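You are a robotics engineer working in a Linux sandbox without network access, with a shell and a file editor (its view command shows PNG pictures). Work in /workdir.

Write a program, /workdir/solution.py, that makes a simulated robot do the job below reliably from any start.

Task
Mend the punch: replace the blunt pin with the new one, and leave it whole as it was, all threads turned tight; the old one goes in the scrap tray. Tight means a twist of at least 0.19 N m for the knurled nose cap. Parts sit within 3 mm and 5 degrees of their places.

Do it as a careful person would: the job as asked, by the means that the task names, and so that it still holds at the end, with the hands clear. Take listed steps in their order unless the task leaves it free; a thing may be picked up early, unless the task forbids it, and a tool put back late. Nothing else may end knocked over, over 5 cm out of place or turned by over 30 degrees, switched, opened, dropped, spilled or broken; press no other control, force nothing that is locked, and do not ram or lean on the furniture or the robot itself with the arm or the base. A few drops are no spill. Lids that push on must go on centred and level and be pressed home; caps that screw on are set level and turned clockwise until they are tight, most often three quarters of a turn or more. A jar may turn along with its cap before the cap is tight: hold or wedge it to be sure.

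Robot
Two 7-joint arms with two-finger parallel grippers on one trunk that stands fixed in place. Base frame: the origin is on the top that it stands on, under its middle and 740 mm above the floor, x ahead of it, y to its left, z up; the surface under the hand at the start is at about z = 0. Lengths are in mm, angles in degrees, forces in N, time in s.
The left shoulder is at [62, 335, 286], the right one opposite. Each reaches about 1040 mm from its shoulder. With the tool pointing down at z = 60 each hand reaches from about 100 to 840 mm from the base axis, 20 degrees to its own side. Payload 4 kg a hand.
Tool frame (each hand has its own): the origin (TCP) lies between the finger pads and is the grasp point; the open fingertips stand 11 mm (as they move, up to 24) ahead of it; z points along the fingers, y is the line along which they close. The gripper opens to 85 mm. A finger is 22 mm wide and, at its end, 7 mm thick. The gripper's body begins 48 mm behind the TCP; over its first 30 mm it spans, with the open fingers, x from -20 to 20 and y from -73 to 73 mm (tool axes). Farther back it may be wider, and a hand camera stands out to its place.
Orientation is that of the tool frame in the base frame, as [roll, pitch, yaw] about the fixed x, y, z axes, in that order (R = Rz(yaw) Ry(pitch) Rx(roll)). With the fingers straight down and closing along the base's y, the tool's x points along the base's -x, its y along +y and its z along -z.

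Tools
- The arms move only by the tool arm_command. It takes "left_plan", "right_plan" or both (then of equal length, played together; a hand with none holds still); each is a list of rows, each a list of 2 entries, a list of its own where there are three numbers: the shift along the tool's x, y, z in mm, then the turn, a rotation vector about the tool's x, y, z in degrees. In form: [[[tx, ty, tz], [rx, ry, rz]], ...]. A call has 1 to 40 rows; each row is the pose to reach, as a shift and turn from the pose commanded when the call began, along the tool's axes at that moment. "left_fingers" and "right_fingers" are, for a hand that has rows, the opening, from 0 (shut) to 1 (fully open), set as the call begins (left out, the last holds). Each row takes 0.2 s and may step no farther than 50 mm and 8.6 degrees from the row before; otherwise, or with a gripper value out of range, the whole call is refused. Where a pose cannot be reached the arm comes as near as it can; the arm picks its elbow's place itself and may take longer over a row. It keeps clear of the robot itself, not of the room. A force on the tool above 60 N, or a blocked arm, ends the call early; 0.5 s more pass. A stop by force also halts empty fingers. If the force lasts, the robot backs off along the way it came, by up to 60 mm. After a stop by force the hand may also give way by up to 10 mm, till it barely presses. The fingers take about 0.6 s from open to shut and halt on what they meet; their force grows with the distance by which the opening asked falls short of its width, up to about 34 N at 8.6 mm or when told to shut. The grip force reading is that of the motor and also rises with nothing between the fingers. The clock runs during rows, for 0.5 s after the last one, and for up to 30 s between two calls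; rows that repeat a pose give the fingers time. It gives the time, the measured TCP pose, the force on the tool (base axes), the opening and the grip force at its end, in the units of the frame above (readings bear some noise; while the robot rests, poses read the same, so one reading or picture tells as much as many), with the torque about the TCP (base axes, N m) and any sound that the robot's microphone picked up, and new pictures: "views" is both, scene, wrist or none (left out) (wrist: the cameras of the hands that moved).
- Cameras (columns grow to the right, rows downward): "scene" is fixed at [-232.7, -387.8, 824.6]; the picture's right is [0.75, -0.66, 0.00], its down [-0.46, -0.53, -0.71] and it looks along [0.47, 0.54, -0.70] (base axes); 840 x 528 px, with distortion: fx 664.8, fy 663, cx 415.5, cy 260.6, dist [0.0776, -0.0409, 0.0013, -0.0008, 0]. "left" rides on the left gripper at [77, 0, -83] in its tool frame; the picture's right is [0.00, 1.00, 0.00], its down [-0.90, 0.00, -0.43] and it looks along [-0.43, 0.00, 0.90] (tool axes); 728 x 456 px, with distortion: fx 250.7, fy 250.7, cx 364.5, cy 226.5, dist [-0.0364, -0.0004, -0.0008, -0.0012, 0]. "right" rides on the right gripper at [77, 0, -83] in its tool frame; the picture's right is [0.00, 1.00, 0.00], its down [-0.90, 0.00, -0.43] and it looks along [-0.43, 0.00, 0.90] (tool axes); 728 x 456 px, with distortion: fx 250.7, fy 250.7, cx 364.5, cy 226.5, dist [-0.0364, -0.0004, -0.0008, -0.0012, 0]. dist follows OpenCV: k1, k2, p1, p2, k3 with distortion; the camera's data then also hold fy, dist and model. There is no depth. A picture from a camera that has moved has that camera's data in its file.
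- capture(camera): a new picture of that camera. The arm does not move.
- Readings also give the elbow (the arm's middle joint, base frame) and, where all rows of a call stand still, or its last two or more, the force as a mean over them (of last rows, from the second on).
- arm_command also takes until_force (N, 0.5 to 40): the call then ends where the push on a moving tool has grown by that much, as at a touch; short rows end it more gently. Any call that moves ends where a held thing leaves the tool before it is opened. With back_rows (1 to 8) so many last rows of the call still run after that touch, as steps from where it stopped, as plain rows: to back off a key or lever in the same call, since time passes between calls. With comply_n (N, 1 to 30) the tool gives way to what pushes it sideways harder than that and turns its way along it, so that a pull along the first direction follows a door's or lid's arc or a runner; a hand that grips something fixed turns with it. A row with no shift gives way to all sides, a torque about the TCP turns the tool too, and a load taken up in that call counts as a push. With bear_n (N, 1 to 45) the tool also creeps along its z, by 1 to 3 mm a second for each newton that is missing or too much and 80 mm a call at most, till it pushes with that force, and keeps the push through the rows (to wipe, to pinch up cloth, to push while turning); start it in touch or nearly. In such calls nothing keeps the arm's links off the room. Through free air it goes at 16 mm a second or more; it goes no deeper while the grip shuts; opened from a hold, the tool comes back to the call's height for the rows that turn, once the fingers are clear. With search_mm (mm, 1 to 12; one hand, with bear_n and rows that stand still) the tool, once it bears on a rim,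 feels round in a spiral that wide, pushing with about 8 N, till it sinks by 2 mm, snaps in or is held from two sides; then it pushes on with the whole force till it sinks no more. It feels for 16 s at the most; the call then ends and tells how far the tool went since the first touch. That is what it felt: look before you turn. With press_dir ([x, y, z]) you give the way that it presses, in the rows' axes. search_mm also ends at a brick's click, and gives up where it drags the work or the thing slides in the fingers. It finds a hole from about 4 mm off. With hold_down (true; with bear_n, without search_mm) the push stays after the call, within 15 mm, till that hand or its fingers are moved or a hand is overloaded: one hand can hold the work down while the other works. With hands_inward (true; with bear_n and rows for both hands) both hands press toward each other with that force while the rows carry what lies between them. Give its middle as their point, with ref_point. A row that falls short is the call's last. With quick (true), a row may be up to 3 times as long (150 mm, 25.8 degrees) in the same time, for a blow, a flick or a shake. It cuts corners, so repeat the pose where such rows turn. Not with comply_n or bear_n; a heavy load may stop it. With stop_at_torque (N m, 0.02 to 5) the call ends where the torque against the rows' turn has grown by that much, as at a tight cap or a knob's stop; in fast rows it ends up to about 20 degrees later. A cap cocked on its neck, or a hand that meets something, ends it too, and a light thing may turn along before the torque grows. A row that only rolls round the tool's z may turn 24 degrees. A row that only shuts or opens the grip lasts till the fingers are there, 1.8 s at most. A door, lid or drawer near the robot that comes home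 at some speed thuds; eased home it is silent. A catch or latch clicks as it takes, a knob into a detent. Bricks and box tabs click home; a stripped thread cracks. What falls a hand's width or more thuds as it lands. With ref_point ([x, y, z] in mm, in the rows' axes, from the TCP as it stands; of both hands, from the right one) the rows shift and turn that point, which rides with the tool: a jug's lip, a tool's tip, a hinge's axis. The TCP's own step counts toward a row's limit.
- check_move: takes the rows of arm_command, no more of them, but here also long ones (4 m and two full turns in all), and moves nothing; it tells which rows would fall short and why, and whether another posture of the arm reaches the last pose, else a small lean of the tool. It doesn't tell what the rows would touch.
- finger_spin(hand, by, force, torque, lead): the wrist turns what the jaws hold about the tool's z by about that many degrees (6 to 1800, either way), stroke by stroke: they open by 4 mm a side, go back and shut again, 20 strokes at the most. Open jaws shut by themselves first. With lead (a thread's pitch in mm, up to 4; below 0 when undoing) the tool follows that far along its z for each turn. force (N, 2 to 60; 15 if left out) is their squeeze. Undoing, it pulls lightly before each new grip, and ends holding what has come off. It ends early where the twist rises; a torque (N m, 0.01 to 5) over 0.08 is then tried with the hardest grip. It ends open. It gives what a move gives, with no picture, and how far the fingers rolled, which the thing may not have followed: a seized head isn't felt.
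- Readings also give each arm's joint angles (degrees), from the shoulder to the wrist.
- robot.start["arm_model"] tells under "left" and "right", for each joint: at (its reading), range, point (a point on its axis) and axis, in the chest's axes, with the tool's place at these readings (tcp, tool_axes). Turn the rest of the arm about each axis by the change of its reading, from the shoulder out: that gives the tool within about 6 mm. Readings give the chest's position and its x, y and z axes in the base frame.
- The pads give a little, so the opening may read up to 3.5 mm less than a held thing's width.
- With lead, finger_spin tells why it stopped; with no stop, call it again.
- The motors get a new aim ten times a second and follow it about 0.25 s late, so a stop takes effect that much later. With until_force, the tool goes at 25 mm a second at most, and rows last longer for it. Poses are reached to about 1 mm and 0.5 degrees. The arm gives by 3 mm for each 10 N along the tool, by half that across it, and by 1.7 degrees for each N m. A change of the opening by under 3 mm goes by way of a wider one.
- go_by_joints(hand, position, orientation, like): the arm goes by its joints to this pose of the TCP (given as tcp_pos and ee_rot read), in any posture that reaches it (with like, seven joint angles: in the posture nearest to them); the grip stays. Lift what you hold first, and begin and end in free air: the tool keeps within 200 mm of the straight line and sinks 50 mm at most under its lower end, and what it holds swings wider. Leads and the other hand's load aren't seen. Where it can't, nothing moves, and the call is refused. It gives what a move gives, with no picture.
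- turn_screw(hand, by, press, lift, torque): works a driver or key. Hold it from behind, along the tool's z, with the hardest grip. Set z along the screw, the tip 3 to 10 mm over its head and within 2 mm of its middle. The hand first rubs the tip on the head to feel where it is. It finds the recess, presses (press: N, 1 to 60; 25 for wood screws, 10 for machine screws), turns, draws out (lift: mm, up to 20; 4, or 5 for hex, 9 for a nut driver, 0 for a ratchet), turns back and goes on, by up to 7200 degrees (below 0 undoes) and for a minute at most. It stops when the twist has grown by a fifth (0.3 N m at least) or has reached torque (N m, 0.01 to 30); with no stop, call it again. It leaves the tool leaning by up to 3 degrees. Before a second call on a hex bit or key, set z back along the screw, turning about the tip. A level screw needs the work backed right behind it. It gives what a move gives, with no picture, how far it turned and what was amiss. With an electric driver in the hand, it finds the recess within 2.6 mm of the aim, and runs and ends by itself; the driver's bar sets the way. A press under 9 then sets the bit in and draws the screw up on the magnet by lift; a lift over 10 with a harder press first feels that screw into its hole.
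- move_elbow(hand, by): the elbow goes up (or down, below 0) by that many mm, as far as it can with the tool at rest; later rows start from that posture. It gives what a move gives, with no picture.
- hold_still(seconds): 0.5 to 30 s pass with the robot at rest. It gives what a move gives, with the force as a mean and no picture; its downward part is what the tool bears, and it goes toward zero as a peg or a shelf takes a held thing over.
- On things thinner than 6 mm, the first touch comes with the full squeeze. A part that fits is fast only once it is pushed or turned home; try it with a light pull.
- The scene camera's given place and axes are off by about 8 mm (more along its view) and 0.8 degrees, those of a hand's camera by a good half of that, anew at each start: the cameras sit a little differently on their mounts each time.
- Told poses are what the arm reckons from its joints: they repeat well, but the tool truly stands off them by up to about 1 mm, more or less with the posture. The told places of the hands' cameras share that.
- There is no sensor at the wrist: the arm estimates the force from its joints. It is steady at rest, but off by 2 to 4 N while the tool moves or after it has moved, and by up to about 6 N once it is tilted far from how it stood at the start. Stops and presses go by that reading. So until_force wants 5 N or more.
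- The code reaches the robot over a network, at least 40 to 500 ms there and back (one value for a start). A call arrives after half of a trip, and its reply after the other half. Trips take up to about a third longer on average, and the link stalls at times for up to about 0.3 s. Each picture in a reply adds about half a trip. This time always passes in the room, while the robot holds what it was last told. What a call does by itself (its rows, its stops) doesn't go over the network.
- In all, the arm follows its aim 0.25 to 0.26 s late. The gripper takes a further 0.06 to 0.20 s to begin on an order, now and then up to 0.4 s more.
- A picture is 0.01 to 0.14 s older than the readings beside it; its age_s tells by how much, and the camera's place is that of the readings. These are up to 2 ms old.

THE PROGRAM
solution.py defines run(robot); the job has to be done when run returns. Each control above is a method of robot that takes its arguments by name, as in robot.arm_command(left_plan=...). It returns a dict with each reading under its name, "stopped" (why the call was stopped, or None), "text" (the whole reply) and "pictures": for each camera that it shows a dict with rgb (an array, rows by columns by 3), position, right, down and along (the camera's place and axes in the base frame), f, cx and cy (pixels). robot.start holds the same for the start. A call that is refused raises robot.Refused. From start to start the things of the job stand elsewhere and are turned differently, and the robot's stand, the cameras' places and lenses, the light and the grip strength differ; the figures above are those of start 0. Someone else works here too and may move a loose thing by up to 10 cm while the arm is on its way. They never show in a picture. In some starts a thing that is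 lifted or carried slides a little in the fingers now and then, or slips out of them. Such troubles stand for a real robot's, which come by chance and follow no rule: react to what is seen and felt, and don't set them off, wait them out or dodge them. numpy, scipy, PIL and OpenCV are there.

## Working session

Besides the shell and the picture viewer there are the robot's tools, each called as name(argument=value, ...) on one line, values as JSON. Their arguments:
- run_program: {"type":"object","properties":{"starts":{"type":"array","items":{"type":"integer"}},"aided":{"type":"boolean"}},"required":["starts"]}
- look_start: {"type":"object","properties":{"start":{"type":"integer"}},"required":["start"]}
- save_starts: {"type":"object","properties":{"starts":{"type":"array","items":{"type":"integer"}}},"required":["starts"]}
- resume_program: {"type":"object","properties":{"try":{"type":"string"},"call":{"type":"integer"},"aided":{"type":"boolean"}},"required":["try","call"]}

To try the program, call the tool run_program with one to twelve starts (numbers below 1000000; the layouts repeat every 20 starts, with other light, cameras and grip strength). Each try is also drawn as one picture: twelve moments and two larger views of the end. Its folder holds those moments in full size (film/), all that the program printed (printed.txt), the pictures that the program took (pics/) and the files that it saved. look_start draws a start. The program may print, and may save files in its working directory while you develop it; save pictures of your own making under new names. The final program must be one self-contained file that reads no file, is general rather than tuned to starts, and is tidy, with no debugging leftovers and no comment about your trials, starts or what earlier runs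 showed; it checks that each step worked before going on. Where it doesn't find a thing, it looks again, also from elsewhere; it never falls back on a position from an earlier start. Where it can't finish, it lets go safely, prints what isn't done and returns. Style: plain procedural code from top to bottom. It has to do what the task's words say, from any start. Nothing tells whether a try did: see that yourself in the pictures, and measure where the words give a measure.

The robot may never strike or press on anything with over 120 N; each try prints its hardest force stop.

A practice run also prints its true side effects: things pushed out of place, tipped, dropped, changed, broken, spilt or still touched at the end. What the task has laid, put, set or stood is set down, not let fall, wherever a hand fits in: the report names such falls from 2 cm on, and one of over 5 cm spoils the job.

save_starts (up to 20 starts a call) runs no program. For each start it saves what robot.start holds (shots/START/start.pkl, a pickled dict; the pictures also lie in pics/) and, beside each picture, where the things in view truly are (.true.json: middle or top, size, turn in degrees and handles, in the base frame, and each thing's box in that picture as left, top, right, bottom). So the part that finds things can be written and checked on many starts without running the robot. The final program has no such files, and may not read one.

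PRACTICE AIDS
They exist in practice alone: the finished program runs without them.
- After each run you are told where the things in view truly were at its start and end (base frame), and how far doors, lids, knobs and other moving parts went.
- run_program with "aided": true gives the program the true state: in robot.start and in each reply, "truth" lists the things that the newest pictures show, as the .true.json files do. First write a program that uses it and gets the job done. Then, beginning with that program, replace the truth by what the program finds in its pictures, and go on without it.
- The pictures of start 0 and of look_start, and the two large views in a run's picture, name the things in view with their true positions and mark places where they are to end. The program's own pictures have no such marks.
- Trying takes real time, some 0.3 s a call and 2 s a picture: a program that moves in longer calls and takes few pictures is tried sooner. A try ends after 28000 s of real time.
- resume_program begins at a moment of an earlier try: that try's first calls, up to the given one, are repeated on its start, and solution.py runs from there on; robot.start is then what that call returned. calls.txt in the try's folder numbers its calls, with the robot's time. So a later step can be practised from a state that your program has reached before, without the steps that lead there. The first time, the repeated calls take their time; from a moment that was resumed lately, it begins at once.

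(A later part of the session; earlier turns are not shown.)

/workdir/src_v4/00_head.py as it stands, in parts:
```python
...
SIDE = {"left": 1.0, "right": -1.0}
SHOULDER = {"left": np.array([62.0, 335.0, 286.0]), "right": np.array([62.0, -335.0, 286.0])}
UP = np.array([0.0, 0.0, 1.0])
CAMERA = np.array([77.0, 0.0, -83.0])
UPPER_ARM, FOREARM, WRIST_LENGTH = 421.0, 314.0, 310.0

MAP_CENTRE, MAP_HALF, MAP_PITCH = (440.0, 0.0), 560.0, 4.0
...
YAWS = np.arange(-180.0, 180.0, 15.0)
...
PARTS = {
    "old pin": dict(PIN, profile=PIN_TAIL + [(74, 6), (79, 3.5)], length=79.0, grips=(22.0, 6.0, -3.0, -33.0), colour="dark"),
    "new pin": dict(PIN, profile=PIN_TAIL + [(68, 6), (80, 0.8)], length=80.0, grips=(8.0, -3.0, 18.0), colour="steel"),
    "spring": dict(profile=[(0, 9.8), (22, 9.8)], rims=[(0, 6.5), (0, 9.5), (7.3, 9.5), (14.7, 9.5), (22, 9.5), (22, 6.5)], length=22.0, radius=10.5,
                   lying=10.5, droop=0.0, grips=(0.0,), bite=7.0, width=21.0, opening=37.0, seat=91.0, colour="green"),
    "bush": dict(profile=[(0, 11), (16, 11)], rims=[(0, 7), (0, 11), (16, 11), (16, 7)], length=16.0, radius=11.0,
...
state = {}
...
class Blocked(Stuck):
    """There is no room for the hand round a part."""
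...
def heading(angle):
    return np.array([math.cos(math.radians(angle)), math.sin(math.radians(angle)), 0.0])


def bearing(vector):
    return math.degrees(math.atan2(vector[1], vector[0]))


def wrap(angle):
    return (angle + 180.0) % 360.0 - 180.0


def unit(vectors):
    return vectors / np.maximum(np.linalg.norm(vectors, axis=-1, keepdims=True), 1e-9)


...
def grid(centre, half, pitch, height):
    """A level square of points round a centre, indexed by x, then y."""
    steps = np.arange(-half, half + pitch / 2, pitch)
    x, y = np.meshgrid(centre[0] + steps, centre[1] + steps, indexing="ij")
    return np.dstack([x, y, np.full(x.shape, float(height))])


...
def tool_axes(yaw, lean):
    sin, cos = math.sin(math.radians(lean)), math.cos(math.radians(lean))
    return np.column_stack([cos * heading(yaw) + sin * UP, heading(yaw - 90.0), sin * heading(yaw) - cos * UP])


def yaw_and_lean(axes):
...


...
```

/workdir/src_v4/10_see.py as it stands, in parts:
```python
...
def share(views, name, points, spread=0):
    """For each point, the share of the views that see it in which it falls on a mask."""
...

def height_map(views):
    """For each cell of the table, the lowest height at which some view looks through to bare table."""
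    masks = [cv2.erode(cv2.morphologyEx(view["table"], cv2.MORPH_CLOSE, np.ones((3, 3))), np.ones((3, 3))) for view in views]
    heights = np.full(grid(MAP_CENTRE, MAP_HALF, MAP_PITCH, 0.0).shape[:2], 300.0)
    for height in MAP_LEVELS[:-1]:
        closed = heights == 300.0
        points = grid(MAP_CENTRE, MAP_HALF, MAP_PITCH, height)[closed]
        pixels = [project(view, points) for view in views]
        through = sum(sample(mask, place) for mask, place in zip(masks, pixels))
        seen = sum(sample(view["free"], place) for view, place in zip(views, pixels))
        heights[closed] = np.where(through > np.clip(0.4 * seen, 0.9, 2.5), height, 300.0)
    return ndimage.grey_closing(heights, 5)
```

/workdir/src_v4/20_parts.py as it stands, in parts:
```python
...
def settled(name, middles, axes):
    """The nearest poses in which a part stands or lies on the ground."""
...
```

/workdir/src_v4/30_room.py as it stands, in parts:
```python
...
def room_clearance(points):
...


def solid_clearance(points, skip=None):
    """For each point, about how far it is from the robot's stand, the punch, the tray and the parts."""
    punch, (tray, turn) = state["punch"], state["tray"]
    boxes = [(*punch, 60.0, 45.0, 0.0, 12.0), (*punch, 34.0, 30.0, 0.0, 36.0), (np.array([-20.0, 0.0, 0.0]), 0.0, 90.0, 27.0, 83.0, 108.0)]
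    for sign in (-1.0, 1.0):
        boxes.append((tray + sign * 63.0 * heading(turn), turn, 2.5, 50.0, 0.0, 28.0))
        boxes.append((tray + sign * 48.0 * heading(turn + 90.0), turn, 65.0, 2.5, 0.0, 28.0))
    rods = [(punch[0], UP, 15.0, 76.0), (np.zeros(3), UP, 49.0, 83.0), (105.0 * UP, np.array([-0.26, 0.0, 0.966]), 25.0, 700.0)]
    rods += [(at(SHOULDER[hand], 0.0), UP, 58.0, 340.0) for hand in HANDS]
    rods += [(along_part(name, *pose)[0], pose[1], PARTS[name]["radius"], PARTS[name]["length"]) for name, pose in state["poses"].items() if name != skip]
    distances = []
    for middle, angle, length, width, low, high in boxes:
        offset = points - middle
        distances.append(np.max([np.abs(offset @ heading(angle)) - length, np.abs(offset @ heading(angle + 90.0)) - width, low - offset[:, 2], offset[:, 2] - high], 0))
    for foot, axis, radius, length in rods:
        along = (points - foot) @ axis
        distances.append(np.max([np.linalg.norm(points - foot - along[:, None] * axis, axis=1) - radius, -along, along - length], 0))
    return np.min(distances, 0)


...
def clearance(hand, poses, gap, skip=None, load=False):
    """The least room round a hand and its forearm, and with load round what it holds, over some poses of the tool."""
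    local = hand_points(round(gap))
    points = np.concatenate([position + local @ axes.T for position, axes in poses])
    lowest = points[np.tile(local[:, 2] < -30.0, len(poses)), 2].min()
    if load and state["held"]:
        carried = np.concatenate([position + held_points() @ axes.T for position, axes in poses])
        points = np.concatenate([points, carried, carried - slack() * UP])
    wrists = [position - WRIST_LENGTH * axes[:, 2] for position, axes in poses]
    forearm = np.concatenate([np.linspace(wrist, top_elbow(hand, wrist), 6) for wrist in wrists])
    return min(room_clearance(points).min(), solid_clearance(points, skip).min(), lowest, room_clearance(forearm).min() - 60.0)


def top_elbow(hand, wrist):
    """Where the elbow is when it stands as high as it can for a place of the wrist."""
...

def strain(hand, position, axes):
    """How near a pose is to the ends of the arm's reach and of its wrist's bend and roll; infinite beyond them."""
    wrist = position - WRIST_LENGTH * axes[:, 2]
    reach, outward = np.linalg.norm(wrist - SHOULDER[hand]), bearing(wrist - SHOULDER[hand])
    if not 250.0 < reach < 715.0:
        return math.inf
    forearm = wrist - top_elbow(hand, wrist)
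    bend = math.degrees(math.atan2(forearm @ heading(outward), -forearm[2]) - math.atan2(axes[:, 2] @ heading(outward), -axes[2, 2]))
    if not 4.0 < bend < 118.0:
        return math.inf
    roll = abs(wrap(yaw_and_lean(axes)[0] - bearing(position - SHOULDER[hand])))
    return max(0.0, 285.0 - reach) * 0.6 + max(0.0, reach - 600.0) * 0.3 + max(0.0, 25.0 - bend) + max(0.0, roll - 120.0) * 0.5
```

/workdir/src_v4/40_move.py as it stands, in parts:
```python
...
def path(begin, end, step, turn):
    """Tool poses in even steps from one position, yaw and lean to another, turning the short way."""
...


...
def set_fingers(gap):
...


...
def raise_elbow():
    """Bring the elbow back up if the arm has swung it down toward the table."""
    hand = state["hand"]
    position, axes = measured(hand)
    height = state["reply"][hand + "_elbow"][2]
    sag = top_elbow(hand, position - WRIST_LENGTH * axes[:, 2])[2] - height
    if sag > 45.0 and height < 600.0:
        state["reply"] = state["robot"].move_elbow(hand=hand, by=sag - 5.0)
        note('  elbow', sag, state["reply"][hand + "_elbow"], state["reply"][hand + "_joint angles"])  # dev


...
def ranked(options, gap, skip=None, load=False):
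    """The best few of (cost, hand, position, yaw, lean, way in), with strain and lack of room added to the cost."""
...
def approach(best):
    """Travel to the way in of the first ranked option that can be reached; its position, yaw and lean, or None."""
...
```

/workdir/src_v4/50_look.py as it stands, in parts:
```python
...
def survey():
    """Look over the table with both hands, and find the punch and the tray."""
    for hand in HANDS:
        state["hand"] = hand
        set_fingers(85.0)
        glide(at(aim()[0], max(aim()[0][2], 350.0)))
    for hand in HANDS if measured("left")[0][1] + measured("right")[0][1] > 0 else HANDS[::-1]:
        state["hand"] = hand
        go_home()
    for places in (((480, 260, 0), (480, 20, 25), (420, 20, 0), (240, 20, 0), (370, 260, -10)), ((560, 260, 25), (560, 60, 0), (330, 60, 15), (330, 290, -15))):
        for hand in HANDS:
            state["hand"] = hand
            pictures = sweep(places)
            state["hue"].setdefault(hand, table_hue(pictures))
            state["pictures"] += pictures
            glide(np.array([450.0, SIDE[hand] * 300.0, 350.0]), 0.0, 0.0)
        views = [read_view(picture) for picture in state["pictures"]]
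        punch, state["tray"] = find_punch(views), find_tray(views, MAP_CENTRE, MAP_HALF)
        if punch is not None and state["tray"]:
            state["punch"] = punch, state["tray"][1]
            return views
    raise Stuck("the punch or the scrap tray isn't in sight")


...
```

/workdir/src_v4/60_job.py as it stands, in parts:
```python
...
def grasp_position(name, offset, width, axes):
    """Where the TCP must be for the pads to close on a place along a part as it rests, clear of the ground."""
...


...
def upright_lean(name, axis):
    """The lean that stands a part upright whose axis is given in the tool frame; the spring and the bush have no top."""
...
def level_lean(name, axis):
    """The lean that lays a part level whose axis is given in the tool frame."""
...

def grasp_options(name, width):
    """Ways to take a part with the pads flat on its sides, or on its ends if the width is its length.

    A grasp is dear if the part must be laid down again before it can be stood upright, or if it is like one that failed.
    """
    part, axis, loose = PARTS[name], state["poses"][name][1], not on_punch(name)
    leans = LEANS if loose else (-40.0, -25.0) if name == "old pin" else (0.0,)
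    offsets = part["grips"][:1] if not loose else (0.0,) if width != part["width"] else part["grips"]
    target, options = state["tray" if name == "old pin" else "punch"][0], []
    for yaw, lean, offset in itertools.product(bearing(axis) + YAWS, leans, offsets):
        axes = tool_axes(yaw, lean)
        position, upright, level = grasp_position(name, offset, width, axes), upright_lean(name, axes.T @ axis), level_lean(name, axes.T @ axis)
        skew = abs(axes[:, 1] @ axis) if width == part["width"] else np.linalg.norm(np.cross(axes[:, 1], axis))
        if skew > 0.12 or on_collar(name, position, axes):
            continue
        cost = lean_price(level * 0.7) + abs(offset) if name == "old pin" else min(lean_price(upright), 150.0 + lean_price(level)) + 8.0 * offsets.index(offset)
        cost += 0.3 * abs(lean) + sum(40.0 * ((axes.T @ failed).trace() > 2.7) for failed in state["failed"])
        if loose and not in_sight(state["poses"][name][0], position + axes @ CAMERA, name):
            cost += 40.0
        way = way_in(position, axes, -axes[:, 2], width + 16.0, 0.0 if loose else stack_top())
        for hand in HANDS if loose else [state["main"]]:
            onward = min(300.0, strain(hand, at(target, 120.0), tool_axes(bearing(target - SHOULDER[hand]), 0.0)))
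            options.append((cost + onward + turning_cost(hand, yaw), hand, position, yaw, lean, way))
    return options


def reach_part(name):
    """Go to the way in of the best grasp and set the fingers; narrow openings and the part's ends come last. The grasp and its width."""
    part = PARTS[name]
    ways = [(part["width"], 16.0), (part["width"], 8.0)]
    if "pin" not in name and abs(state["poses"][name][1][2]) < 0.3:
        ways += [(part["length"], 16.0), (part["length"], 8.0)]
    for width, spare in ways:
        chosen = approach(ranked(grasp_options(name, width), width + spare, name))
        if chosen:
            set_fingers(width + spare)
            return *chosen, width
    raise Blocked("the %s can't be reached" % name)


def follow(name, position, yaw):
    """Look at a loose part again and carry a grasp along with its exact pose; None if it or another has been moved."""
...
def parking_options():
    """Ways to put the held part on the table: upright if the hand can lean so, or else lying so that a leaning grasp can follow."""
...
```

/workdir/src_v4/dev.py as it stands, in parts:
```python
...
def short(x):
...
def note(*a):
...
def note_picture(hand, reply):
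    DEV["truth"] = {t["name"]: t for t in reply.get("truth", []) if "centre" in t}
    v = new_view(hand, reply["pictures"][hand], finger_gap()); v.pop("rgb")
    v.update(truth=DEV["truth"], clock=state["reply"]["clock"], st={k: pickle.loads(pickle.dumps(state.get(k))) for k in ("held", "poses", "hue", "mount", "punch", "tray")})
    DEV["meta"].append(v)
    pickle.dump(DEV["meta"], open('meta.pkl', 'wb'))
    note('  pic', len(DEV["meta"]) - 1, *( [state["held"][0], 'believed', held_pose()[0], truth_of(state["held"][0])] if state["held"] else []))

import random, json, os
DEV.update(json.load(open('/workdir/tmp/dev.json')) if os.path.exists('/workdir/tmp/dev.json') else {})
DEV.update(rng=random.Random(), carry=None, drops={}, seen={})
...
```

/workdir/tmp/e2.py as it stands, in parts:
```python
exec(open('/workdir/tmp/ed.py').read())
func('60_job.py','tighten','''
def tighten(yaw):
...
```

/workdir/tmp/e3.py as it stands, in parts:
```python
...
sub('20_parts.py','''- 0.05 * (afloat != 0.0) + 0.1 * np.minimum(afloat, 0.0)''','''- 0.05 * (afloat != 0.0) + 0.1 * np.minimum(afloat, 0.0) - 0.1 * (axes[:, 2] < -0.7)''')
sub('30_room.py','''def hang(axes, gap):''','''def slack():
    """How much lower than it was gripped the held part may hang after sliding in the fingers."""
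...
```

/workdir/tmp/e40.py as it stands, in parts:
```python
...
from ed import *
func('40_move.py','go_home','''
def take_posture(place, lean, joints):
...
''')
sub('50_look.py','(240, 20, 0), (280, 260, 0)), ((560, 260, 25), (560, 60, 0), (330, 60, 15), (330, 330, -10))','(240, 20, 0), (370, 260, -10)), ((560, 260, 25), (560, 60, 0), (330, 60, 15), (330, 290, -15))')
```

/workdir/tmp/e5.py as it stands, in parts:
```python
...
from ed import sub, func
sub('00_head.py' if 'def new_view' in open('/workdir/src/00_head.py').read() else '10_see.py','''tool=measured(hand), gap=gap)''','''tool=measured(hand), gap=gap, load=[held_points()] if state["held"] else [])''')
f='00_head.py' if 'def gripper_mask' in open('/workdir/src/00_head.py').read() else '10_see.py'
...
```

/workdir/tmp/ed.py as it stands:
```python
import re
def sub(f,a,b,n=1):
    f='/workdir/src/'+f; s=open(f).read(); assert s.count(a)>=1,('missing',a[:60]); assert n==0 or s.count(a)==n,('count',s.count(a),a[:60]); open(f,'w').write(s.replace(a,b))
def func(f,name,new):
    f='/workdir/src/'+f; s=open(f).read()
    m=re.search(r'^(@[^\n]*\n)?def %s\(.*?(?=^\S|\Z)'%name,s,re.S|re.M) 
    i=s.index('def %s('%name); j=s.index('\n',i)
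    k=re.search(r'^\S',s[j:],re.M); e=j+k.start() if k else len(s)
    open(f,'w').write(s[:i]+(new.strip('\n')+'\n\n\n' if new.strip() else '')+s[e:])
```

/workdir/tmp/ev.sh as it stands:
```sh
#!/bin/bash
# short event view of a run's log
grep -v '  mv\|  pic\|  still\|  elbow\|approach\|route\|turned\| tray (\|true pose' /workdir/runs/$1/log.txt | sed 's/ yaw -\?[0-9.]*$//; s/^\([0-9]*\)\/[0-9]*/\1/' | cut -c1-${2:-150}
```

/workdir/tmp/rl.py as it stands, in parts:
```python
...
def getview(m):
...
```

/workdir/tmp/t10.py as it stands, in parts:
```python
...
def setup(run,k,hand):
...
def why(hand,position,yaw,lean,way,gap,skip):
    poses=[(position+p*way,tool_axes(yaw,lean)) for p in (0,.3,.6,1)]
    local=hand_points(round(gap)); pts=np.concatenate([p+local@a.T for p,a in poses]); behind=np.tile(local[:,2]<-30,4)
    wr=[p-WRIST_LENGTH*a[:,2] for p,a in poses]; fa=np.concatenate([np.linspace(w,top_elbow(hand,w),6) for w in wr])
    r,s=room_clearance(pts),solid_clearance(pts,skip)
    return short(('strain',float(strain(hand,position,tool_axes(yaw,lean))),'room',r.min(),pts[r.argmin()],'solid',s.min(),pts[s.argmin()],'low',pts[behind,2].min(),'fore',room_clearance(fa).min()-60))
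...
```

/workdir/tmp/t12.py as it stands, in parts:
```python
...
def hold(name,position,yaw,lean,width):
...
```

```bash
cd /workdir && cat > tmp/e41.py <<'EOF'
import sys; sys.path.insert(0,'/workdir/tmp')
from ed import *
sub('10_see.py','''def height_map(views):''','''def find_edges(views):
    """How far the table reaches ahead, to the left and to the right; no less than the room that the arms take at rest."""
    cells = grid((1020.0, 0.0), 900.0, 10.0, 0.0)
    x, y, _ = cells[ndimage.binary_opening(share(views, "table", cells) > 0.4, iterations=2)].T
    return {"ahead": max(np.percentile(x, 99.5), 650.0), "left": max(np.percentile(y, 99.5), 425.0), "right": max(np.percentile(-y, 99.5), 425.0)}


def height_map(views):''')
sub('30_room.py','''def solid_clearance(points, skip=None):''','''def wall_clearance(points):
    """How far the outermost of some points is inside the table's edges, at each of which a wall may stand."""
    edges = state["edges"]
    return min(edges["ahead"] - points[:, 0].max(), edges["left"] - points[:, 1].max(), edges["right"] + points[:, 1].min())


def solid_clearance(points, skip=None):''')
sub('30_room.py','top_elbow(hand, wrist), 6)','elbow_places(hand, wrist)[0], 6)')
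sub('30_room.py','''    return min(room_clearance(points).min(), solid_clearance(points, skip).min(), lowest, room_clearance(forearm).min() - 60.0)''',
'''    round_forearm = min(room_clearance(forearm).min(), wall_clearance(forearm)) - 60.0
    return min(room_clearance(points).min(), solid_clearance(points, skip).min(), wall_clearance(points), lowest, round_forearm)''')
func('30_room.py','top_elbow','''
def elbow_places(hand, wrist):
    """Where the elbow may be for a place of the wrist: its highest place first, then those a little lower round its circle."""
    reach = np.linalg.norm(wrist - SHOULDER[hand])
    line = (wrist - SHOULDER[hand]) / reach
    along = min(UPPER_ARM, (UPPER_ARM ** 2 - FOREARM ** 2 + reach ** 2) / (2.0 * reach))
    upward = unit(UP - line[2] * line)
    circle = SHOULDER[hand] + along * line + math.sqrt(UPPER_ARM ** 2 - along ** 2) * CIRCLE @ [upward, np.cross(line, upward)]
    return circle[circle[:, 2] > circle[0, 2] - ELBOW_SAG]
''')
func('30_room.py','strain','''
def strain(hand, position, axes):
    """How near a pose is to the ends of the arm's reach, of its wrist's bend and roll and of its elbow's room; infinite beyond them."""
    wrist = position - WRIST_LENGTH * axes[:, 2]
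    reach, outward = np.linalg.norm(wrist - SHOULDER[hand]), bearing(wrist - SHOULDER[hand])
    if not 250.0 < reach < 715.0:
        return math.inf
    elbows = elbow_places(hand, wrist)
    forearm, elbow_room = wrist - elbows[0], max(state["edges"][hand] - 35.0, 500.0) - (SIDE[hand] * elbows[:, 1]).max()
    bend = math.degrees(math.atan2(forearm @ heading(outward), -forearm[2]) - math.atan2(axes[:, 2] @ heading(outward), -axes[2, 2]))
    if not 4.0 < bend < 118.0 or elbow_room < 0.0:
        return math.inf
    roll = abs(wrap(yaw_and_lean(axes)[0] - bearing(position - SHOULDER[hand])))
    return sum(max(0.0, excess) for excess in (0.6 * (285.0 - reach), 0.3 * (reach - 600.0), 25.0 - bend, 0.5 * (roll - 120.0), 50.0 - elbow_room))
''')
sub('00_head.py','''UPPER_ARM, FOREARM, WRIST_LENGTH = 421.0, 314.0, 310.0
''','''UPPER_ARM, FOREARM, WRIST_LENGTH, ELBOW_SAG = 421.0, 314.0, 310.0, 45.0
CIRCLE = np.array([(math.cos(angle), math.sin(angle)) for angle in np.radians(np.arange(0.0, 360.0, 5.0))])
''')
sub('40_move.py','''top_elbow(hand, position - WRIST_LENGTH * axes[:, 2])[2] - height
    if sag > 45.0 and''','''elbow_places(hand, position - WRIST_LENGTH * axes[:, 2])[0, 2] - height
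    if sag > ELBOW_SAG and''')
sub('50_look.py','''            state["punch"] = punch, state["tray"][1]
''','''            state["punch"], state["edges"] = (punch, state["tray"][1]), find_edges(views)
            note('edges', *state["edges"].values())  # dev
''')
sub('50_look.py','and find the punch and the tray."""','and find the punch, the tray and the table\'s edges."""')
sub('60_job.py','def grasp_options(name, width):','def grasp_options(name, width, shifts):')
sub('60_job.py','''    """Ways to take a part with the pads flat on its sides, or on its ends if the width is its length.
''','''    """Ways to take a part with the pads flat on its sides, or on its ends if the width is its length, and shifted off its middle.
''')
sub('60_job.py','''    for yaw, lean, offset in itertools.product(bearing(axis) + YAWS, leans, offsets):
        axes = tool_axes(yaw, lean)
        position, upright, level = grasp_position(name, offset, width, axes), upright_lean(name, axes.T @ axis), level_lean(name, axes.T @ axis)
''','''    for yaw, lean, offset, shift in itertools.product(bearing(axis) + YAWS, leans, offsets, shifts):
        axes = tool_axes(yaw, lean)
        position = grasp_position(name, offset, width, axes) + shift * heading(yaw)
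        upright, level = upright_lean(name, axes.T @ axis), level_lean(name, axes.T @ axis)
''')
func('60_job.py','reach_part','''
def reach_part(name):
    """Go to the way in of the best grasp and set the fingers; the grasp and its width.

    Narrow openings, the part's ends and grasps off its middle come last.
    """
    part = PARTS[name]
    widths = [part["width"]] + [part["length"]] * ("pin" not in name and bool(abs(state["poses"][name][1][2]) < 0.3))
    for shifts, width, spare in itertools.product(((0.0,), (-6.0, 6.0)), widths, (16.0, 8.0)):
        chosen = approach(ranked(grasp_options(name, width, shifts), width + spare, name))
        if chosen:
            set_fingers(width + spare)
            return *chosen, width
    raise Blocked("the %s can't be reached" % name)
''')
sub('dev.py','"mount", "punch", "tray")','"mount", "punch", "tray", "edges")')
EOF
python tmp/e41.py && python build.py && python tmp/chk.py; grep -n top_elbow src/*.py
sed -i "s/top_elbow(hand,w)/elbow_places(hand,w)[0]/" tmp/t10.py
cat > tmp/t24.py <<'EOF'
exec(open('/workdir/tmp/t12.py').read().split("if __name__=='__main__':\n  for")[0])
M=setup('033_start297',38,'left'); state['edges']=find_edges([getview(m) for m in M[:10]]); setup('033_start297',38,'left'); print(state['edges'])
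state['poses']['bush']=(np.array([294.0,-42.7,23.8]),unit(np.array([0.59,0,0.81])))
for shifts in ((0.,),(-6.,6.)):
  for spare in (16,8):
    t0=time.time(); O=ranked(grasp_options('bush',22.,shifts),22+spare,'bush'); print(shifts,spare,len(O),time.time()-t0)
    for o in O[:3]: print('   ',short(o[:5]),why(*o[1:],22+spare,'bush'))
M=setup('033_start299',31,'left'); state['edges']=find_edges([getview(m) for m in M[:10]]); setup('033_start299',31,'left'); print(state['edges'])
state['poses']['new pin']=(np.array([227.1,231.5,8.7]),unit(np.array([-.96,.25,-.1])))
O=ranked(grasp_options('new pin',12.,(0.,)),28,'new pin')
for o in O[:3]: print('   ',short(o[:5]))
hold('new pin',np.array([224.5,232.2,27.5]),-14,-15,12.)
t0=time.time(); O=ranked(parking_options(),28); print(time.time()-t0)
for o in O[:5]: print('   ',short(o[:5]))
o=O[0]; ax=tool_axes(*o[3:5]); state['poses']['new pin']=settled('new pin',o[2]+ax@state['held'][1],ax@state['held'][2]); state['held']=None
O=ranked(grasp_options('new pin',12.,(0.,)),28,'new pin')
for o in O[:3]: print('   ',short(o[:5]), (elbow_places(o[1],o[2]+o[5]-310*tool_axes(*o[3:5])[:,2])[:,1]).max())
EOF
python tmp/t24.py
```

```text
1632 lines
undefined set()
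unused ['run'] []
{'ahead': np.float64(790.0), 'left': np.float64(610.0), 'right': np.float64(740.0)}
(0.0,) 16 0 0.10975217819213867
(0.0,) 8 0 0.10687017440795898
(-6.0, 6.0) 16 6 0.21354174613952637
    (48.2 left [304.7 -42.7 41.5] 0.00 -15.0) (strain 0.00 room 33.6 [456.1 -27.7 212.2] solid 5.0 [288.2 -61.7 22.2] low 73.6 fore 44.0)
    (65.9 left [300.0 -42.7 42.1] -180.0 0.00) (strain 1.11 room 89.6 [320.0 24.1 102.6] solid 3.1 [262.0 -61.7 140.1] low 80.5 fore 124.5)
    (67.3 left [304.7 -42.7 41.5] -180.0 15.0) (strain 1.36 room 52.0 [440.0 7.3 353.1] solid 2.59 [257.8 -57.7 136.8] low 73.6 fore 44.0)
(-6.0, 6.0) 8 6 0.21048593521118164
    (49.0 left [304.7 -42.7 41.5] 0.00 -15.0) (strain 0.00 room 33.6 [456.1 -27.7 212.2] solid 4.8 [288.0 -57.7 21.7] low 73.4 fore 44.0)
    (65.9 left [300.0 -42.7 42.1] -180.0 0.00) (strain 1.11 room 89.6 [320.0 22.7 102.6] solid 3.1 [262.0 -61.7 140.1] low 80.3 fore 124.5)
    (67.3 left [304.7 -42.7 41.5] -180.0 15.0) (strain 1.36 room 52.0 [440.0 7.3 353.1] solid 2.59 [257.8 -57.7 136.8] low 73.4 fore 44.0)
{'ahead': np.float64(750.0), 'left': np.float64(610.0), 'right': np.float64(720.0)}
    (185.4 left [224.5 232.2 27.5] -14.6 -15.0)
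    (188.4 left [228.4 231.2 27.9] -14.6 -25.0)
    (204.0 left [232.6 230.1 27.4] -14.6 -35.0)
2.995682716369629
    (62.9 left [451.8 128.6 29.5] 45.0 -20.8)
    (63.7 left [426.8 153.6 29.5] 45.0 -20.8)
    (64.0 left [452.9 129.7 29.5] -135.0 -20.8)
    (65.3 left [451.8 103.6 29.5] 45.0 -20.8)
    (65.9 left [426.8 128.6 29.5] 45.0 -20.8)
    (61.1 left [430.3 107.0 24.3] -315.0 55.0) 37.38409348640907
    (63.0 left [437.1 113.9 27.4] -135.0 -35.0) 169.77474976064548
    (69.1 left [439.1 115.8 24.3] -315.0 55.0) 44.073197689469474
```

```bash
cd /workdir && python - <<'EOF'
import sys; sys.path.insert(0,'/workdir/tmp')
from ed import *
sub('60_job.py','''    widths = [part["width"]] + [part["length"]] * ("pin" not in name and bool(abs(state["poses"][name][1][2]) < 0.3))
''','''    widths = (part["width"],) if "pin" in name or abs(state["poses"][name][1][2]) > 0.3 else (part["width"], part["length"])
''')
EOF
echo '{"perch":0.4,"drop":0.2,"drops each":1,"skip tighten":true}' > tmp/dev.json && python build.py
```

```text
1632 lines
```

run_program(starts=[299,319,339,351,371,297,317,300,303,304,305,308], aided=true)

```text
start 299: the program ran to its end; ended at 742 s after 419 calls; force stops 0; side effects: none; picture: runs/034_start299/film.png
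truly, at the start (base frame, mm): new pin middle [222.0, 234.0, 9.0], turned -129.0 degrees; knurled nose cap middle [203.0, -70.0, 94.0], turned -90.0 degrees; blunt pin middle [203.0, -70.0, 97.0], turned -90.0 degrees; scrap tray top [228.0, -310.0, 4.0], turned -90.0 degrees; marking punch leaflet middle [551.0, -209.0, 133.0], turned -81.0 degrees; scrap tray middle [228.0, -310.0, 14.0], turned -90.0 degrees
truly, at the end (base frame, mm): new pin middle [203.0, -70.0, 97.0], turned -50.0 degrees; green die spring middle [203.0, -70.0, 91.0], turned -75.0 degrees; bronze guide bush middle [203.0, -70.0, 110.0], turned -88.0 degrees; knurled nose cap middle [203.0, -70.0, 100.0], turned -87.0 degrees; blunt pin middle [243.0, -308.0, 13.0], turned 175.0 degrees; scrap tray top [227.0, -314.0, 4.0], turned -92.0 degrees; scrap tray middle [227.0, -314.0, 14.0], turned -92.0 degrees; marking punch leaflet middle [552.0, -210.0, 133.0], turned -82.0 degrees
The punch is mended and the old pin is in the scrap tray.

start 319: the program ran to its end; ended at 280 s after 148 calls; force stops 0; side effects: mp pin worn was dropped, not set down; picture: runs/034_start319/film.png
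truly, at the start (base frame, mm): new pin middle [222.0, 234.0, 9.0], turned -129.0 degrees; knurled nose cap middle [203.0, -70.0, 94.0], turned -90.0 degrees; blunt pin middle [203.0, -70.0, 97.0], turned -90.0 degrees; scrap tray top [228.0, -310.0, 4.0], turned -90.0 degrees; marking punch leaflet middle [551.0, -209.0, 133.0], turned -81.0 degrees; scrap tray middle [228.0, -310.0, 14.0], turned -90.0 degrees
truly, at the end (base frame, mm): new pin middle [222.0, 234.0, 9.0], turned -129.0 degrees; green die spring middle [203.0, 54.0, 11.0], turned -90.0 degrees; bronze guide bush middle [328.0, 30.0, 8.0], turned -90.0 degrees; knurled nose cap middle [330.0, -96.0, 29.0], turned 45.0 degrees; blunt pin middle [210.0, -237.0, 9.0], turned 35.0 degrees; scrap tray top [228.0, -312.0, 4.0], turned -90.0 degrees; scrap tray middle [228.0, -312.0, 14.0], turned -90.0 degrees; marking punch leaflet middle [551.0, -209.0, 133.0], turned -81.0 degrees
Stopped: the old pin can't be reached. Not done: scrap the old pin; fit the new pin; fit the spring; fit the bush; fit the cap.

start 339: the program ran to its end; ended at 853 s after 626 calls; force stops 0; side effects: none; picture: runs/034_start339/film.png
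truly, at the start (base frame, mm): new pin middle [222.0, 235.0, 9.0], turned -129.0 degrees; knurled nose cap middle [203.0, -70.0, 94.0], turned -90.0 degrees; blunt pin middle [203.0, -70.0, 97.0], turned -90.0 degrees; scrap tray top [228.0, -310.0, 4.0], turned -90.0 degrees; marking punch leaflet middle [551.0, -209.0, 133.0], turned -81.0 degrees; scrap tray middle [228.0, -310.0, 14.0], turned -90.0 degrees
truly, at the end (base frame, mm): green die spring middle [336.0, -174.0, 10.0], turned -144.0 degrees; bronze guide bush middle [353.0, 54.0, 8.0], turned -90.0 degrees; knurled nose cap middle [326.0, -70.0, 29.0], turned -94.0 degrees; blunt pin middle [237.0, -305.0, 13.0], turned -2.0 degrees; scrap tray top [228.0, -310.0, 4.0], turned -90.0 degrees; marking punch leaflet middle [551.0, -209.0, 133.0], turned -81.0 degrees; scrap tray middle [228.0, -310.0, 14.0], turned -90.0 degrees
Stopped: the new pin can't be reached. Not done: fit the new pin; fit the spring; fit the bush; fit the cap.

start 351: the program ran to its end; ended at 1067 s after 680 calls; force stops 0; side effects: none; picture: runs/034_start351/film.png
truly, at the start (base frame, mm): new pin middle [482.0, -3.0, 40.0], turned -97.0 degrees; knurled nose cap middle [470.0, -97.0, 94.0], turned 0.0 degrees; blunt pin middle [470.0, -97.0, 97.0], turned 0.0 degrees; scrap tray top [710.0, -72.0, 4.0], turned 0.0 degrees; marking punch leaflet middle [452.0, 187.0, 133.0], turned -8.0 degrees; scrap tray middle [710.0, -72.0, 14.0], turned 0.0 degrees
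truly, at the end (base frame, mm): new pin middle [470.0, -97.0, 97.0], turned -53.0 degrees; green die spring middle [507.0, 65.0, 10.0], turned -104.0 degrees; bronze guide bush middle [345.0, -71.0, 8.0], turned 0.0 degrees; knurled nose cap middle [468.0, -219.0, 29.0], turned -179.0 degrees; blunt pin middle [714.0, -86.0, 13.0], turned -101.0 degrees; scrap tray top [710.0, -72.0, 4.0], turned 0.0 degrees; marking punch leaflet middle [452.0, 187.0, 133.0], turned -8.0 degrees
Stopped: the spring isn't in sight. Not done: fit the spring; fit the bush; fit the cap.

start 371: the program ran to its end; ended at 568 s after 339 calls; force stops 0; side effects: none; picture: runs/034_start371/film.png
truly, at the start (base frame, mm): new pin middle [482.0, -3.0, 40.0], turned -97.0 degrees; knurled nose cap middle [470.0, -97.0, 94.0], turned 0.0 degrees; blunt pin middle [470.0, -97.0, 97.0], turned 0.0 degrees; scrap tray top [710.0, -72.0, 4.0], turned 0.0 degrees; marking punch leaflet middle [452.0, 187.0, 133.0], turned -8.0 degrees
truly, at the end (base frame, mm): new pin middle [470.0, -97.0, 97.0], turned 11.0 degrees; knurled nose cap middle [470.0, -97.0, 100.0], turned -180.0 degrees; blunt pin middle [707.0, -70.0, 13.0], turned 91.0 degrees; scrap tray top [710.0, -72.0, 4.0], turned 0.0 degrees; marking punch leaflet middle [452.0, 187.0, 133.0], turned -8.0 degrees; scrap tray middle [710.0, -72.0, 14.0], turned 0.0 degrees
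The punch is mended and the old pin is in the scrap tray.

start 297: the program ran to its end; ended at 650 s after 414 calls; force stops 0; side effects: none; picture: runs/034_start297/film.png
truly, at the start (base frame, mm): new pin middle [237.0, -1.0, 40.0], turned -128.0 degrees; knurled nose cap middle [253.0, -70.0, 94.0], turned -90.0 degrees; blunt pin middle [253.0, -70.0, 97.0], turned -90.0 degrees; scrap tray top [278.0, -310.0, 4.0], turned -90.0 degrees; marking punch leaflet middle [568.0, -26.0, 133.0], turned -75.0 degrees; scrap tray middle [278.0, -310.0, 14.0], turned -90.0 degrees
truly, at the end (base frame, mm): new pin middle [253.0, -70.0, 97.0], turned -128.0 degrees; knurled nose cap middle [253.0, -70.0, 100.0], turned 9.0 degrees; blunt pin middle [281.0, -305.0, 13.0], turned 9.0 degrees; scrap tray top [277.0, -310.0, 4.0], turned -90.0 degrees; scrap tray middle [277.0, -310.0, 14.0], turned -90.0 degrees; marking punch leaflet middle [568.0, -26.0, 133.0], turned -75.0 degrees
The punch is mended and the old pin is in the scrap tray.

start 317: the program ran to its end; ended at 391 s after 233 calls; force stops 0; side effects: none; picture: runs/034_start317/film.png
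truly, at the start (base frame, mm): new pin middle [237.0, -1.0, 40.0], turned -128.0 degrees; knurled nose cap middle [253.0, -70.0, 94.0], turned -90.0 degrees; blunt pin middle [253.0, -70.0, 97.0], turned -90.0 degrees; scrap tray top [278.0, -310.0, 4.0], turned -90.0 degrees; marking punch leaflet middle [568.0, -26.0, 133.0], turned -75.0 degrees; scrap tray middle [278.0, -310.0, 14.0], turned -90.0 degrees
truly, at the end (base frame, mm): new pin middle [253.0, -70.0, 97.0], turned -128.0 degrees; knurled nose cap middle [253.0, -70.0, 100.0], turned 91.0 degrees; blunt pin middle [274.0, -306.0, 13.0], turned 2.0 degrees; scrap tray top [278.0, -310.0, 4.0], turned -90.0 degrees; scrap tray middle [278.0, -310.0, 14.0], turned -90.0 degrees; marking punch leaflet middle [568.0, -26.0, 133.0], turned -75.0 degrees
The punch is mended and the old pin is in the scrap tray.

start 300: the program ran to its end; ended at 604 s after 333 calls; force stops 0; side effects: none; picture: runs/034_start300/film.png
truly, at the start (base frame, mm): new pin middle [112.0, 82.0, 40.0], turned -89.0 degrees; knurled nose cap middle [203.0, 80.0, 94.0], turned -90.0 degrees; blunt pin middle [203.0, 80.0, 97.0], turned -90.0 degrees; scrap tray top [228.0, -160.0, 4.0], turned -90.0 degrees; marking punch leaflet middle [528.0, 160.0, 133.0], turned -96.0 degrees; scrap tray middle [228.0, -160.0, 14.0], turned -90.0 degrees
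truly, at the end (base frame, mm): new pin middle [203.0, 80.0, 97.0], turned -90.0 degrees; knurled nose cap middle [203.0, 80.0, 100.0], turned -29.0 degrees; blunt pin middle [231.0, -152.0, 13.0], turned 179.0 degrees; scrap tray top [228.0, -160.0, 4.0], turned -90.0 degrees; scrap tray middle [228.0, -160.0, 14.0], turned -90.0 degrees; marking punch leaflet middle [528.0, 160.0, 133.0], turned -96.0 degrees
The punch is mended and the old pin is in the scrap tray.

start 303: the program ran to its end; ended at 628 s after 315 calls; force stops 0; side effects: none; picture: runs/034_start303/film.png
truly, at the start (base frame, mm): new pin middle [265.0, -2.0, 40.0], turned 69.0 degrees; knurled nose cap middle [253.0, -70.0, 94.0], turned -90.0 degrees; blunt pin middle [253.0, -70.0, 97.0], turned -90.0 degrees; scrap tray top [278.0, -310.0, 4.0], turned -90.0 degrees; marking punch leaflet middle [558.0, -35.0, 133.0], turned -97.0 degrees; scrap tray middle [278.0, -310.0, 14.0], turned -90.0 degrees
truly, at the end (base frame, mm): new pin middle [253.0, -70.0, 97.0], turned 72.0 degrees; knurled nose cap middle [253.0, -70.0, 100.0], turned -44.0 degrees; blunt pin middle [277.0, -310.0, 13.0], turned 4.0 degrees; scrap tray top [278.0, -310.0, 4.0], turned -90.0 degrees; scrap tray middle [278.0, -310.0, 14.0], turned -90.0 degrees; marking punch leaflet middle [558.0, -35.0, 133.0], turned -97.0 degrees
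The punch is mended and the old pin is in the scrap tray.

start 304: the program ran to its end; ended at 1372 s after 853 calls; force stops 0; side effects: none; picture: runs/034_start304/film.png
truly, at the start (base frame, mm): new pin middle [150.0, 95.0, 40.0], turned 11.0 degrees; knurled nose cap middle [203.0, 130.0, 94.0], turned -90.0 degrees; blunt pin middle [203.0, 130.0, 97.0], turned -90.0 degrees; scrap tray top [228.0, -110.0, 4.0], turned -90.0 degrees; marking punch leaflet middle [581.0, 144.0, 133.0], turned -94.0 degrees; scrap tray middle [228.0, -110.0, 14.0], turned -90.0 degrees
truly, at the end (base frame, mm): new pin middle [-45.0, 269.0, 9.0], turned 35.0 degrees; green die spring middle [378.0, -20.0, 11.0], turned -90.0 degrees; bronze guide bush middle [402.0, 180.0, 8.0], turned -90.0 degrees; knurled nose cap middle [329.0, 81.0, 29.0], turned 90.0 degrees; blunt pin middle [227.0, -112.0, 13.0], turned -173.0 degrees; scrap tray top [228.0, -110.0, 4.0], turned -90.0 degrees; scrap tray middle [228.0, -110.0, 14.0], turned -90.0 degrees
Stopped: the new pin isn't in sight. Not done: fit the new pin; fit the spring; fit the bush; fit the cap.

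start 305: the program ran to its end; ended at 773 s after 500 calls; force stops 0; side effects: none; picture: runs/034_start305/film.png
truly, at the start (base frame, mm): new pin middle [94.0, 125.0, 40.0], turned 45.0 degrees; knurled nose cap middle [203.0, 130.0, 94.0], turned -90.0 degrees; blunt pin middle [203.0, 130.0, 97.0], turned -90.0 degrees; scrap tray top [228.0, -110.0, 4.0], turned -90.0 degrees; marking punch leaflet middle [570.0, 29.0, 133.0], turned -85.0 degrees; scrap tray middle [228.0, -110.0, 14.0], turned -90.0 degrees
truly, at the end (base frame, mm): new pin middle [203.0, 130.0, 97.0], turned 45.0 degrees; knurled nose cap middle [203.0, 130.0, 100.0], turned 91.0 degrees; blunt pin middle [242.0, -120.0, 13.0], turned 157.0 degrees; scrap tray top [228.0, -110.0, 4.0], turned -90.0 degrees; scrap tray middle [228.0, -110.0, 14.0], turned -90.0 degrees; marking punch leaflet middle [571.0, 29.0, 133.0], turned -86.0 degrees
The punch is mended and the old pin is in the scrap tray.

start 308: the program ran to its end; ended at 491 s after 294 calls; force stops 0; side effects: none; picture: runs/034_start308/film.png
truly, at the start (base frame, mm): new pin middle [220.0, 51.0, 40.0], turned 156.0 degrees; knurled nose cap middle [153.0, -70.0, 94.0], turned -90.0 degrees; blunt pin middle [153.0, -70.0, 97.0], turned -90.0 degrees; scrap tray top [178.0, -310.0, 4.0], turned -90.0 degrees; marking punch leaflet middle [488.0, 10.0, 133.0], turned -104.0 degrees
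truly, at the end (base frame, mm): new pin middle [153.0, -70.0, 97.0], turned 150.0 degrees; knurled nose cap middle [153.0, -70.0, 100.0], turned 119.0 degrees; blunt pin middle [176.0, -305.0, 13.0], turned -11.0 degrees; scrap tray top [178.0, -310.0, 4.0], turned -90.0 degrees; scrap tray middle [178.0, -310.0, 14.0], turned -90.0 degrees; marking punch leaflet middle [488.0, 10.0, 133.0], turned -104.0 degrees
The punch is mended and the old pin is in the scrap tray.
```

```bash
cd /workdir; echo '{}' > tmp/dev.json; for s in 319 339; do echo "#### $s"; bash tmp/ev.sh 034_start$s 170 | grep -v posture | awk '/DROPPED|INJECTED/{p=1} p' | head -70; done
```

```text
#### 319
259 INJECTED drop old pin [228.6 -187.9 146.3]
259 DROPPED old pin [228.6 -187.9 146.3]
273 SEARCH old pin [228.6 -187.9 0.00] (22 23 24) ((210.0 -237.0 9.0) 95 35.0)
273 sighting old pin (0.98 [210.7 -237.1 8.7] [-1.00 -0.01 -0.10]) TRUE [210.0, -237.0, 9.0] tilt 95
273 STUCK the old pin can't be reached
#### 339
210 INJECTED drop spring [352.4 -195.9 103.8]
210 DROPPED spring [352.4 -195.9 103.8]
224 SEARCH spring [352.4 -195.9 0.00] (20 21 22) ((336.0 -174.0 10.0) 90 -144.0)
224 sighting spring (0.97 [335.2 -175.1 10.5] [-0.62 0.78 0.05]) TRUE [336.0, -174.0, 10.0] tilt 90
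224 ===== scrap the old pin
255 in tray 0.88 ([236.7 -309.1 15.9] [-0.04 1.00 0.04]) TRUE [237.0, -305.0, 13.0] tilt 95
255 ===== fit the new pin
261 confirm new pin 1.03 [223.4 233.1 8.7] [-0.97 0.24 -0.10] shift [-0.90 0.00 0.00] TRUE [222.0, 235.0, 9.0] tilt 95
272 DROPPED new pin [234.7 231.3 42.0]
287 SEARCH new pin [234.7 231.3 0.00] (26 27 28) ((220.0 235.0 9.0) 95 -130.0)
287 sighting new pin (0.89 [220.2 233.9 8.7] [-0.96 0.26 -0.10]) TRUE [220.0, 235.0, 9.0] tilt 95
295 confirm new pin 1.01 [221.4 233.6 8.7] [-0.96 0.26 -0.10] shift [1.20 -0.30 0.00] TRUE [220.0, 235.0, 9.0] tilt 95
310 DROPPED new pin [259.0 224.0 100.9]
324 SEARCH new pin [259.0 224.0 0.00] (30 31 32) ((-91.0 213.0 6.0) 90 105.0)
324 sighting new pin (0.90 [-84.5 214.2 8.7] [0.93 0.34 -0.10]) TRUE [-91.0, 213.0, 6.0] tilt 90
338   closer new pin (0.00 [-84.5 214.2 8.7] [0.93 0.34 -0.10]) TRUE [-91.0, 213.0, 6.0] tilt 90
338 sighting new pin (0.79 [245.5 -50.0 20.7] [-0.06 0.99 -0.10]) TRUE [-91.0, 213.0, 6.0] tilt 90
360   closer new pin (0.28 [253.2 -111.7 8.7] [0.09 0.99 -0.10]) TRUE [-91.0, 213.0, 6.0] tilt 90
374 SEARCH new pin [202.5 -70.8 0.00] (39 40 41) ((-91.0 213.0 6.0) 90 105.0)
374 on punch new pin -0.08 5.0 TRUE [-91.0, 213.0, 6.0] tilt 90
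374 askew new pin 0.08 [200.8 -71.2 77.5] [-0.55 -0.02 0.84] TRUE [-91.0, 213.0, 6.0] tilt 90
374 sighting new pin (0.52 [226.3 -235.4 8.7] [-0.99 -0.11 -0.10]) TRUE [-91.0, 213.0, 6.0] tilt 90
390   closer new pin (0.59 [236.2 -237.7 8.7] [-1.00 0.01 -0.10]) TRUE [-91.0, 213.0, 6.0] tilt 90
390 sighting new pin (0.50 [456.7 8.3 8.7] [-0.83 -0.55 -0.10]) TRUE [-91.0, 213.0, 6.0] tilt 90
415   closer new pin (0.41 [464.6 -1.43 8.7] [-0.95 -0.29 -0.10]) TRUE [-91.0, 213.0, 6.0] tilt 90
436 SEARCH new pin [202.5 159.2 0.00] (48 49 50) ((-91.0 213.0 6.0) 90 105.0)
436 sighting new pin (0.33 [423.3 -1.35 40.0] [0.00 0.00 1.00]) TRUE [-91.0, 213.0, 6.0] tilt 90
436 sighting new pin (0.31 [164.6 -92.5 20.7] [-0.12 0.99 -0.10]) TRUE [-91.0, 213.0, 6.0] tilt 90
454 SEARCH new pin [202.5 -300.8 0.00] (51 52) ((-91.0 213.0 6.0) 90 105.0)
454 sighting new pin (0.55 [282.9 -322.0 8.7] [0.02 -1.00 -0.10]) TRUE [-91.0, 213.0, 6.0] tilt 90
493 calibrate right 6 ([-0.49 4.6 2.08 -0.62 0.65 0.19] [204.4 -69.7 0.00] 89.8) TRUE [326.0, -70.0, 29.0] tilt 0
507   closer new pin (0.52 [285.3 -323.6 8.7] [-0.09 -0.99 -0.10]) TRUE [-91.0, 213.0, 6.0] tilt 90
507 sighting new pin (0.52 [283.4 -314.0 8.7] [0.04 -0.99 -0.10]) TRUE [-91.0, 213.0, 6.0] tilt 90
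537 SEARCH new pin [432.5 -70.8 0.00] (63 64 65) ((-91.0 213.0 6.0) 90 105.0)
537 sighting new pin (0.77 [315.6 166.7 22.0] [-0.01 -1.00 -0.01]) TRUE [-91.0, 213.0, 6.0] tilt 90
562   closer new pin (0.41 [317.0 191.1 8.7] [-0.02 -1.00 -0.10]) TRUE [-91.0, 213.0, 6.0] tilt 90
562 sighting new pin (0.76 [309.1 179.0 8.7] [-0.12 0.99 -0.10]) TRUE [-91.0, 213.0, 6.0] tilt 90
576 SEARCH new pin [365.1 91.9 0.00] (69 70 71) ((-91.0 213.0 6.0) 90 105.0)
576 sighting new pin (0.64 [218.1 -218.9 12.5] [0.77 0.53 0.36]) TRUE [-91.0, 213.0, 6.0] tilt 90
592   closer new pin (0.53 [228.2 -239.2 8.7] [-1.00 -0.02 -0.10]) TRUE [-91.0, 213.0, 6.0] tilt 90
592 sighting new pin (0.50 [313.3 171.1 18.9] [-0.04 -0.99 -0.10]) TRUE [-91.0, 213.0, 6.0] tilt 90
608 SEARCH new pin [365.1 -233.4 0.00] (75 76 77) ((-91.0 213.0 6.0) 90 105.0)
608 sighting new pin (0.64 [284.5 -356.7 8.7] [0.09 0.99 -0.10]) TRUE [-91.0, 213.0, 6.0] tilt 90
624   closer new pin (0.54 [284.9 -310.9 8.7] [0.07 -0.99 -0.10]) TRUE [-91.0, 213.0, 6.0] tilt 90
624 sighting new pin (0.60 [285.5 -351.3 8.7] [-0.08 0.99 -0.10]) TRUE [-91.0, 213.0, 6.0] tilt 90
642   closer new pin (0.47 [285.9 -295.1 8.7] [-0.10 0.99 -0.10]) TRUE [-91.0, 213.0, 6.0] tilt 90
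669 SEARCH new pin [39.8 91.9 0.00] (84 85 86) ((-91.0 213.0 6.0) 90 105.0)
669 sighting new pin (0.56 [278.9 129.7 8.7] [-0.30 0.95 -0.10]) TRUE [-91.0, 213.0, 6.0] tilt 90
685   closer new pin (0.35 [311.8 195.3 8.7] [0.09 -0.99 -0.10]) TRUE [-91.0, 213.0, 6.0] tilt 90
685 sighting new pin (0.55 [202.0 -1.22 8.7] [-0.99 -0.04 -0.10]) TRUE [-91.0, 213.0, 6.0] tilt 90
709   closer new pin (0.34 [242.4 -106.5 20.7] [0.05 0.99 -0.10]) TRUE [-91.0, 213.0, 6.0] tilt 90
735 SEARCH new pin [39.8 -233.4 0.00] () None
749 SEARCH new pin [202.5 389.2 0.00] (94 95 96) ((-91.0 213.0 6.0) 90 105.0)
749 sighting new pin (0.51 [303.1 610.4 8.7] [-1.00 0.01 -0.10]) TRUE [-91.0, 213.0, 6.0] tilt 90
749   closer new pin (0.51 [303.1 610.4 8.7] [-1.00 0.01 -0.10]) TRUE [-91.0, 213.0, 6.0] tilt 90
749 sighting new pin (0.38 [278.7 236.9 40.0] [0.00 0.00 1.00]) TRUE [-91.0, 213.0, 6.0] tilt 90
776 SEARCH new pin [202.5 -530.8 0.00] (97 98 99) ((-91.0 213.0 6.0) 90 105.0)
776 sighting new pin (0.53 [226.0 -381.1 12.2] [0.97 -0.04 0.23]) TRUE [-91.0, 213.0, 6.0] tilt 90
793   closer new pin (0.40 [228.5 -381.6 12.1] [1.00 0.01 -0.05]) TRUE [-91.0, 213.0, 6.0] tilt 90
793 sighting new pin (0.49 [223.2 -382.8 8.7] [-0.99 0.05 -0.10]) TRUE [-91.0, 213.0, 6.0] tilt 90
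793 SEARCH new pin [662.5 -70.8 0.00] () None
818 SEARCH new pin [527.7 254.5 0.00] (103 104 105) ((-91.0 213.0 6.0) 90 105.0)
818 sighting new pin (0.57 [309.4 183.3 8.7] [-0.06 0.99 -0.10]) TRUE [-91.0, 213.0, 6.0] tilt 90
818 sighting new pin (0.45 [364.1 -36.0 8.7] [-0.14 -0.99 -0.10]) TRUE [-91.0, 213.0, 6.0] tilt 90
847 SEARCH new pin [527.7 -396.0 0.00] (106 107 108) ((-91.0 213.0 6.0) 90 105.0)
847 sighting new pin (0.63 [289.7 -311.2 8.7] [-0.04 -0.99 -0.10]) TRUE [-91.0, 213.0, 6.0] tilt 90
847 sighting new pin (0.60 [217.2 -380.6 8.7] [0.99 -0.04 -0.10]) TRUE [-91.0, 213.0, 6.0] tilt 90
847 STUCK the new pin can't be reached
```

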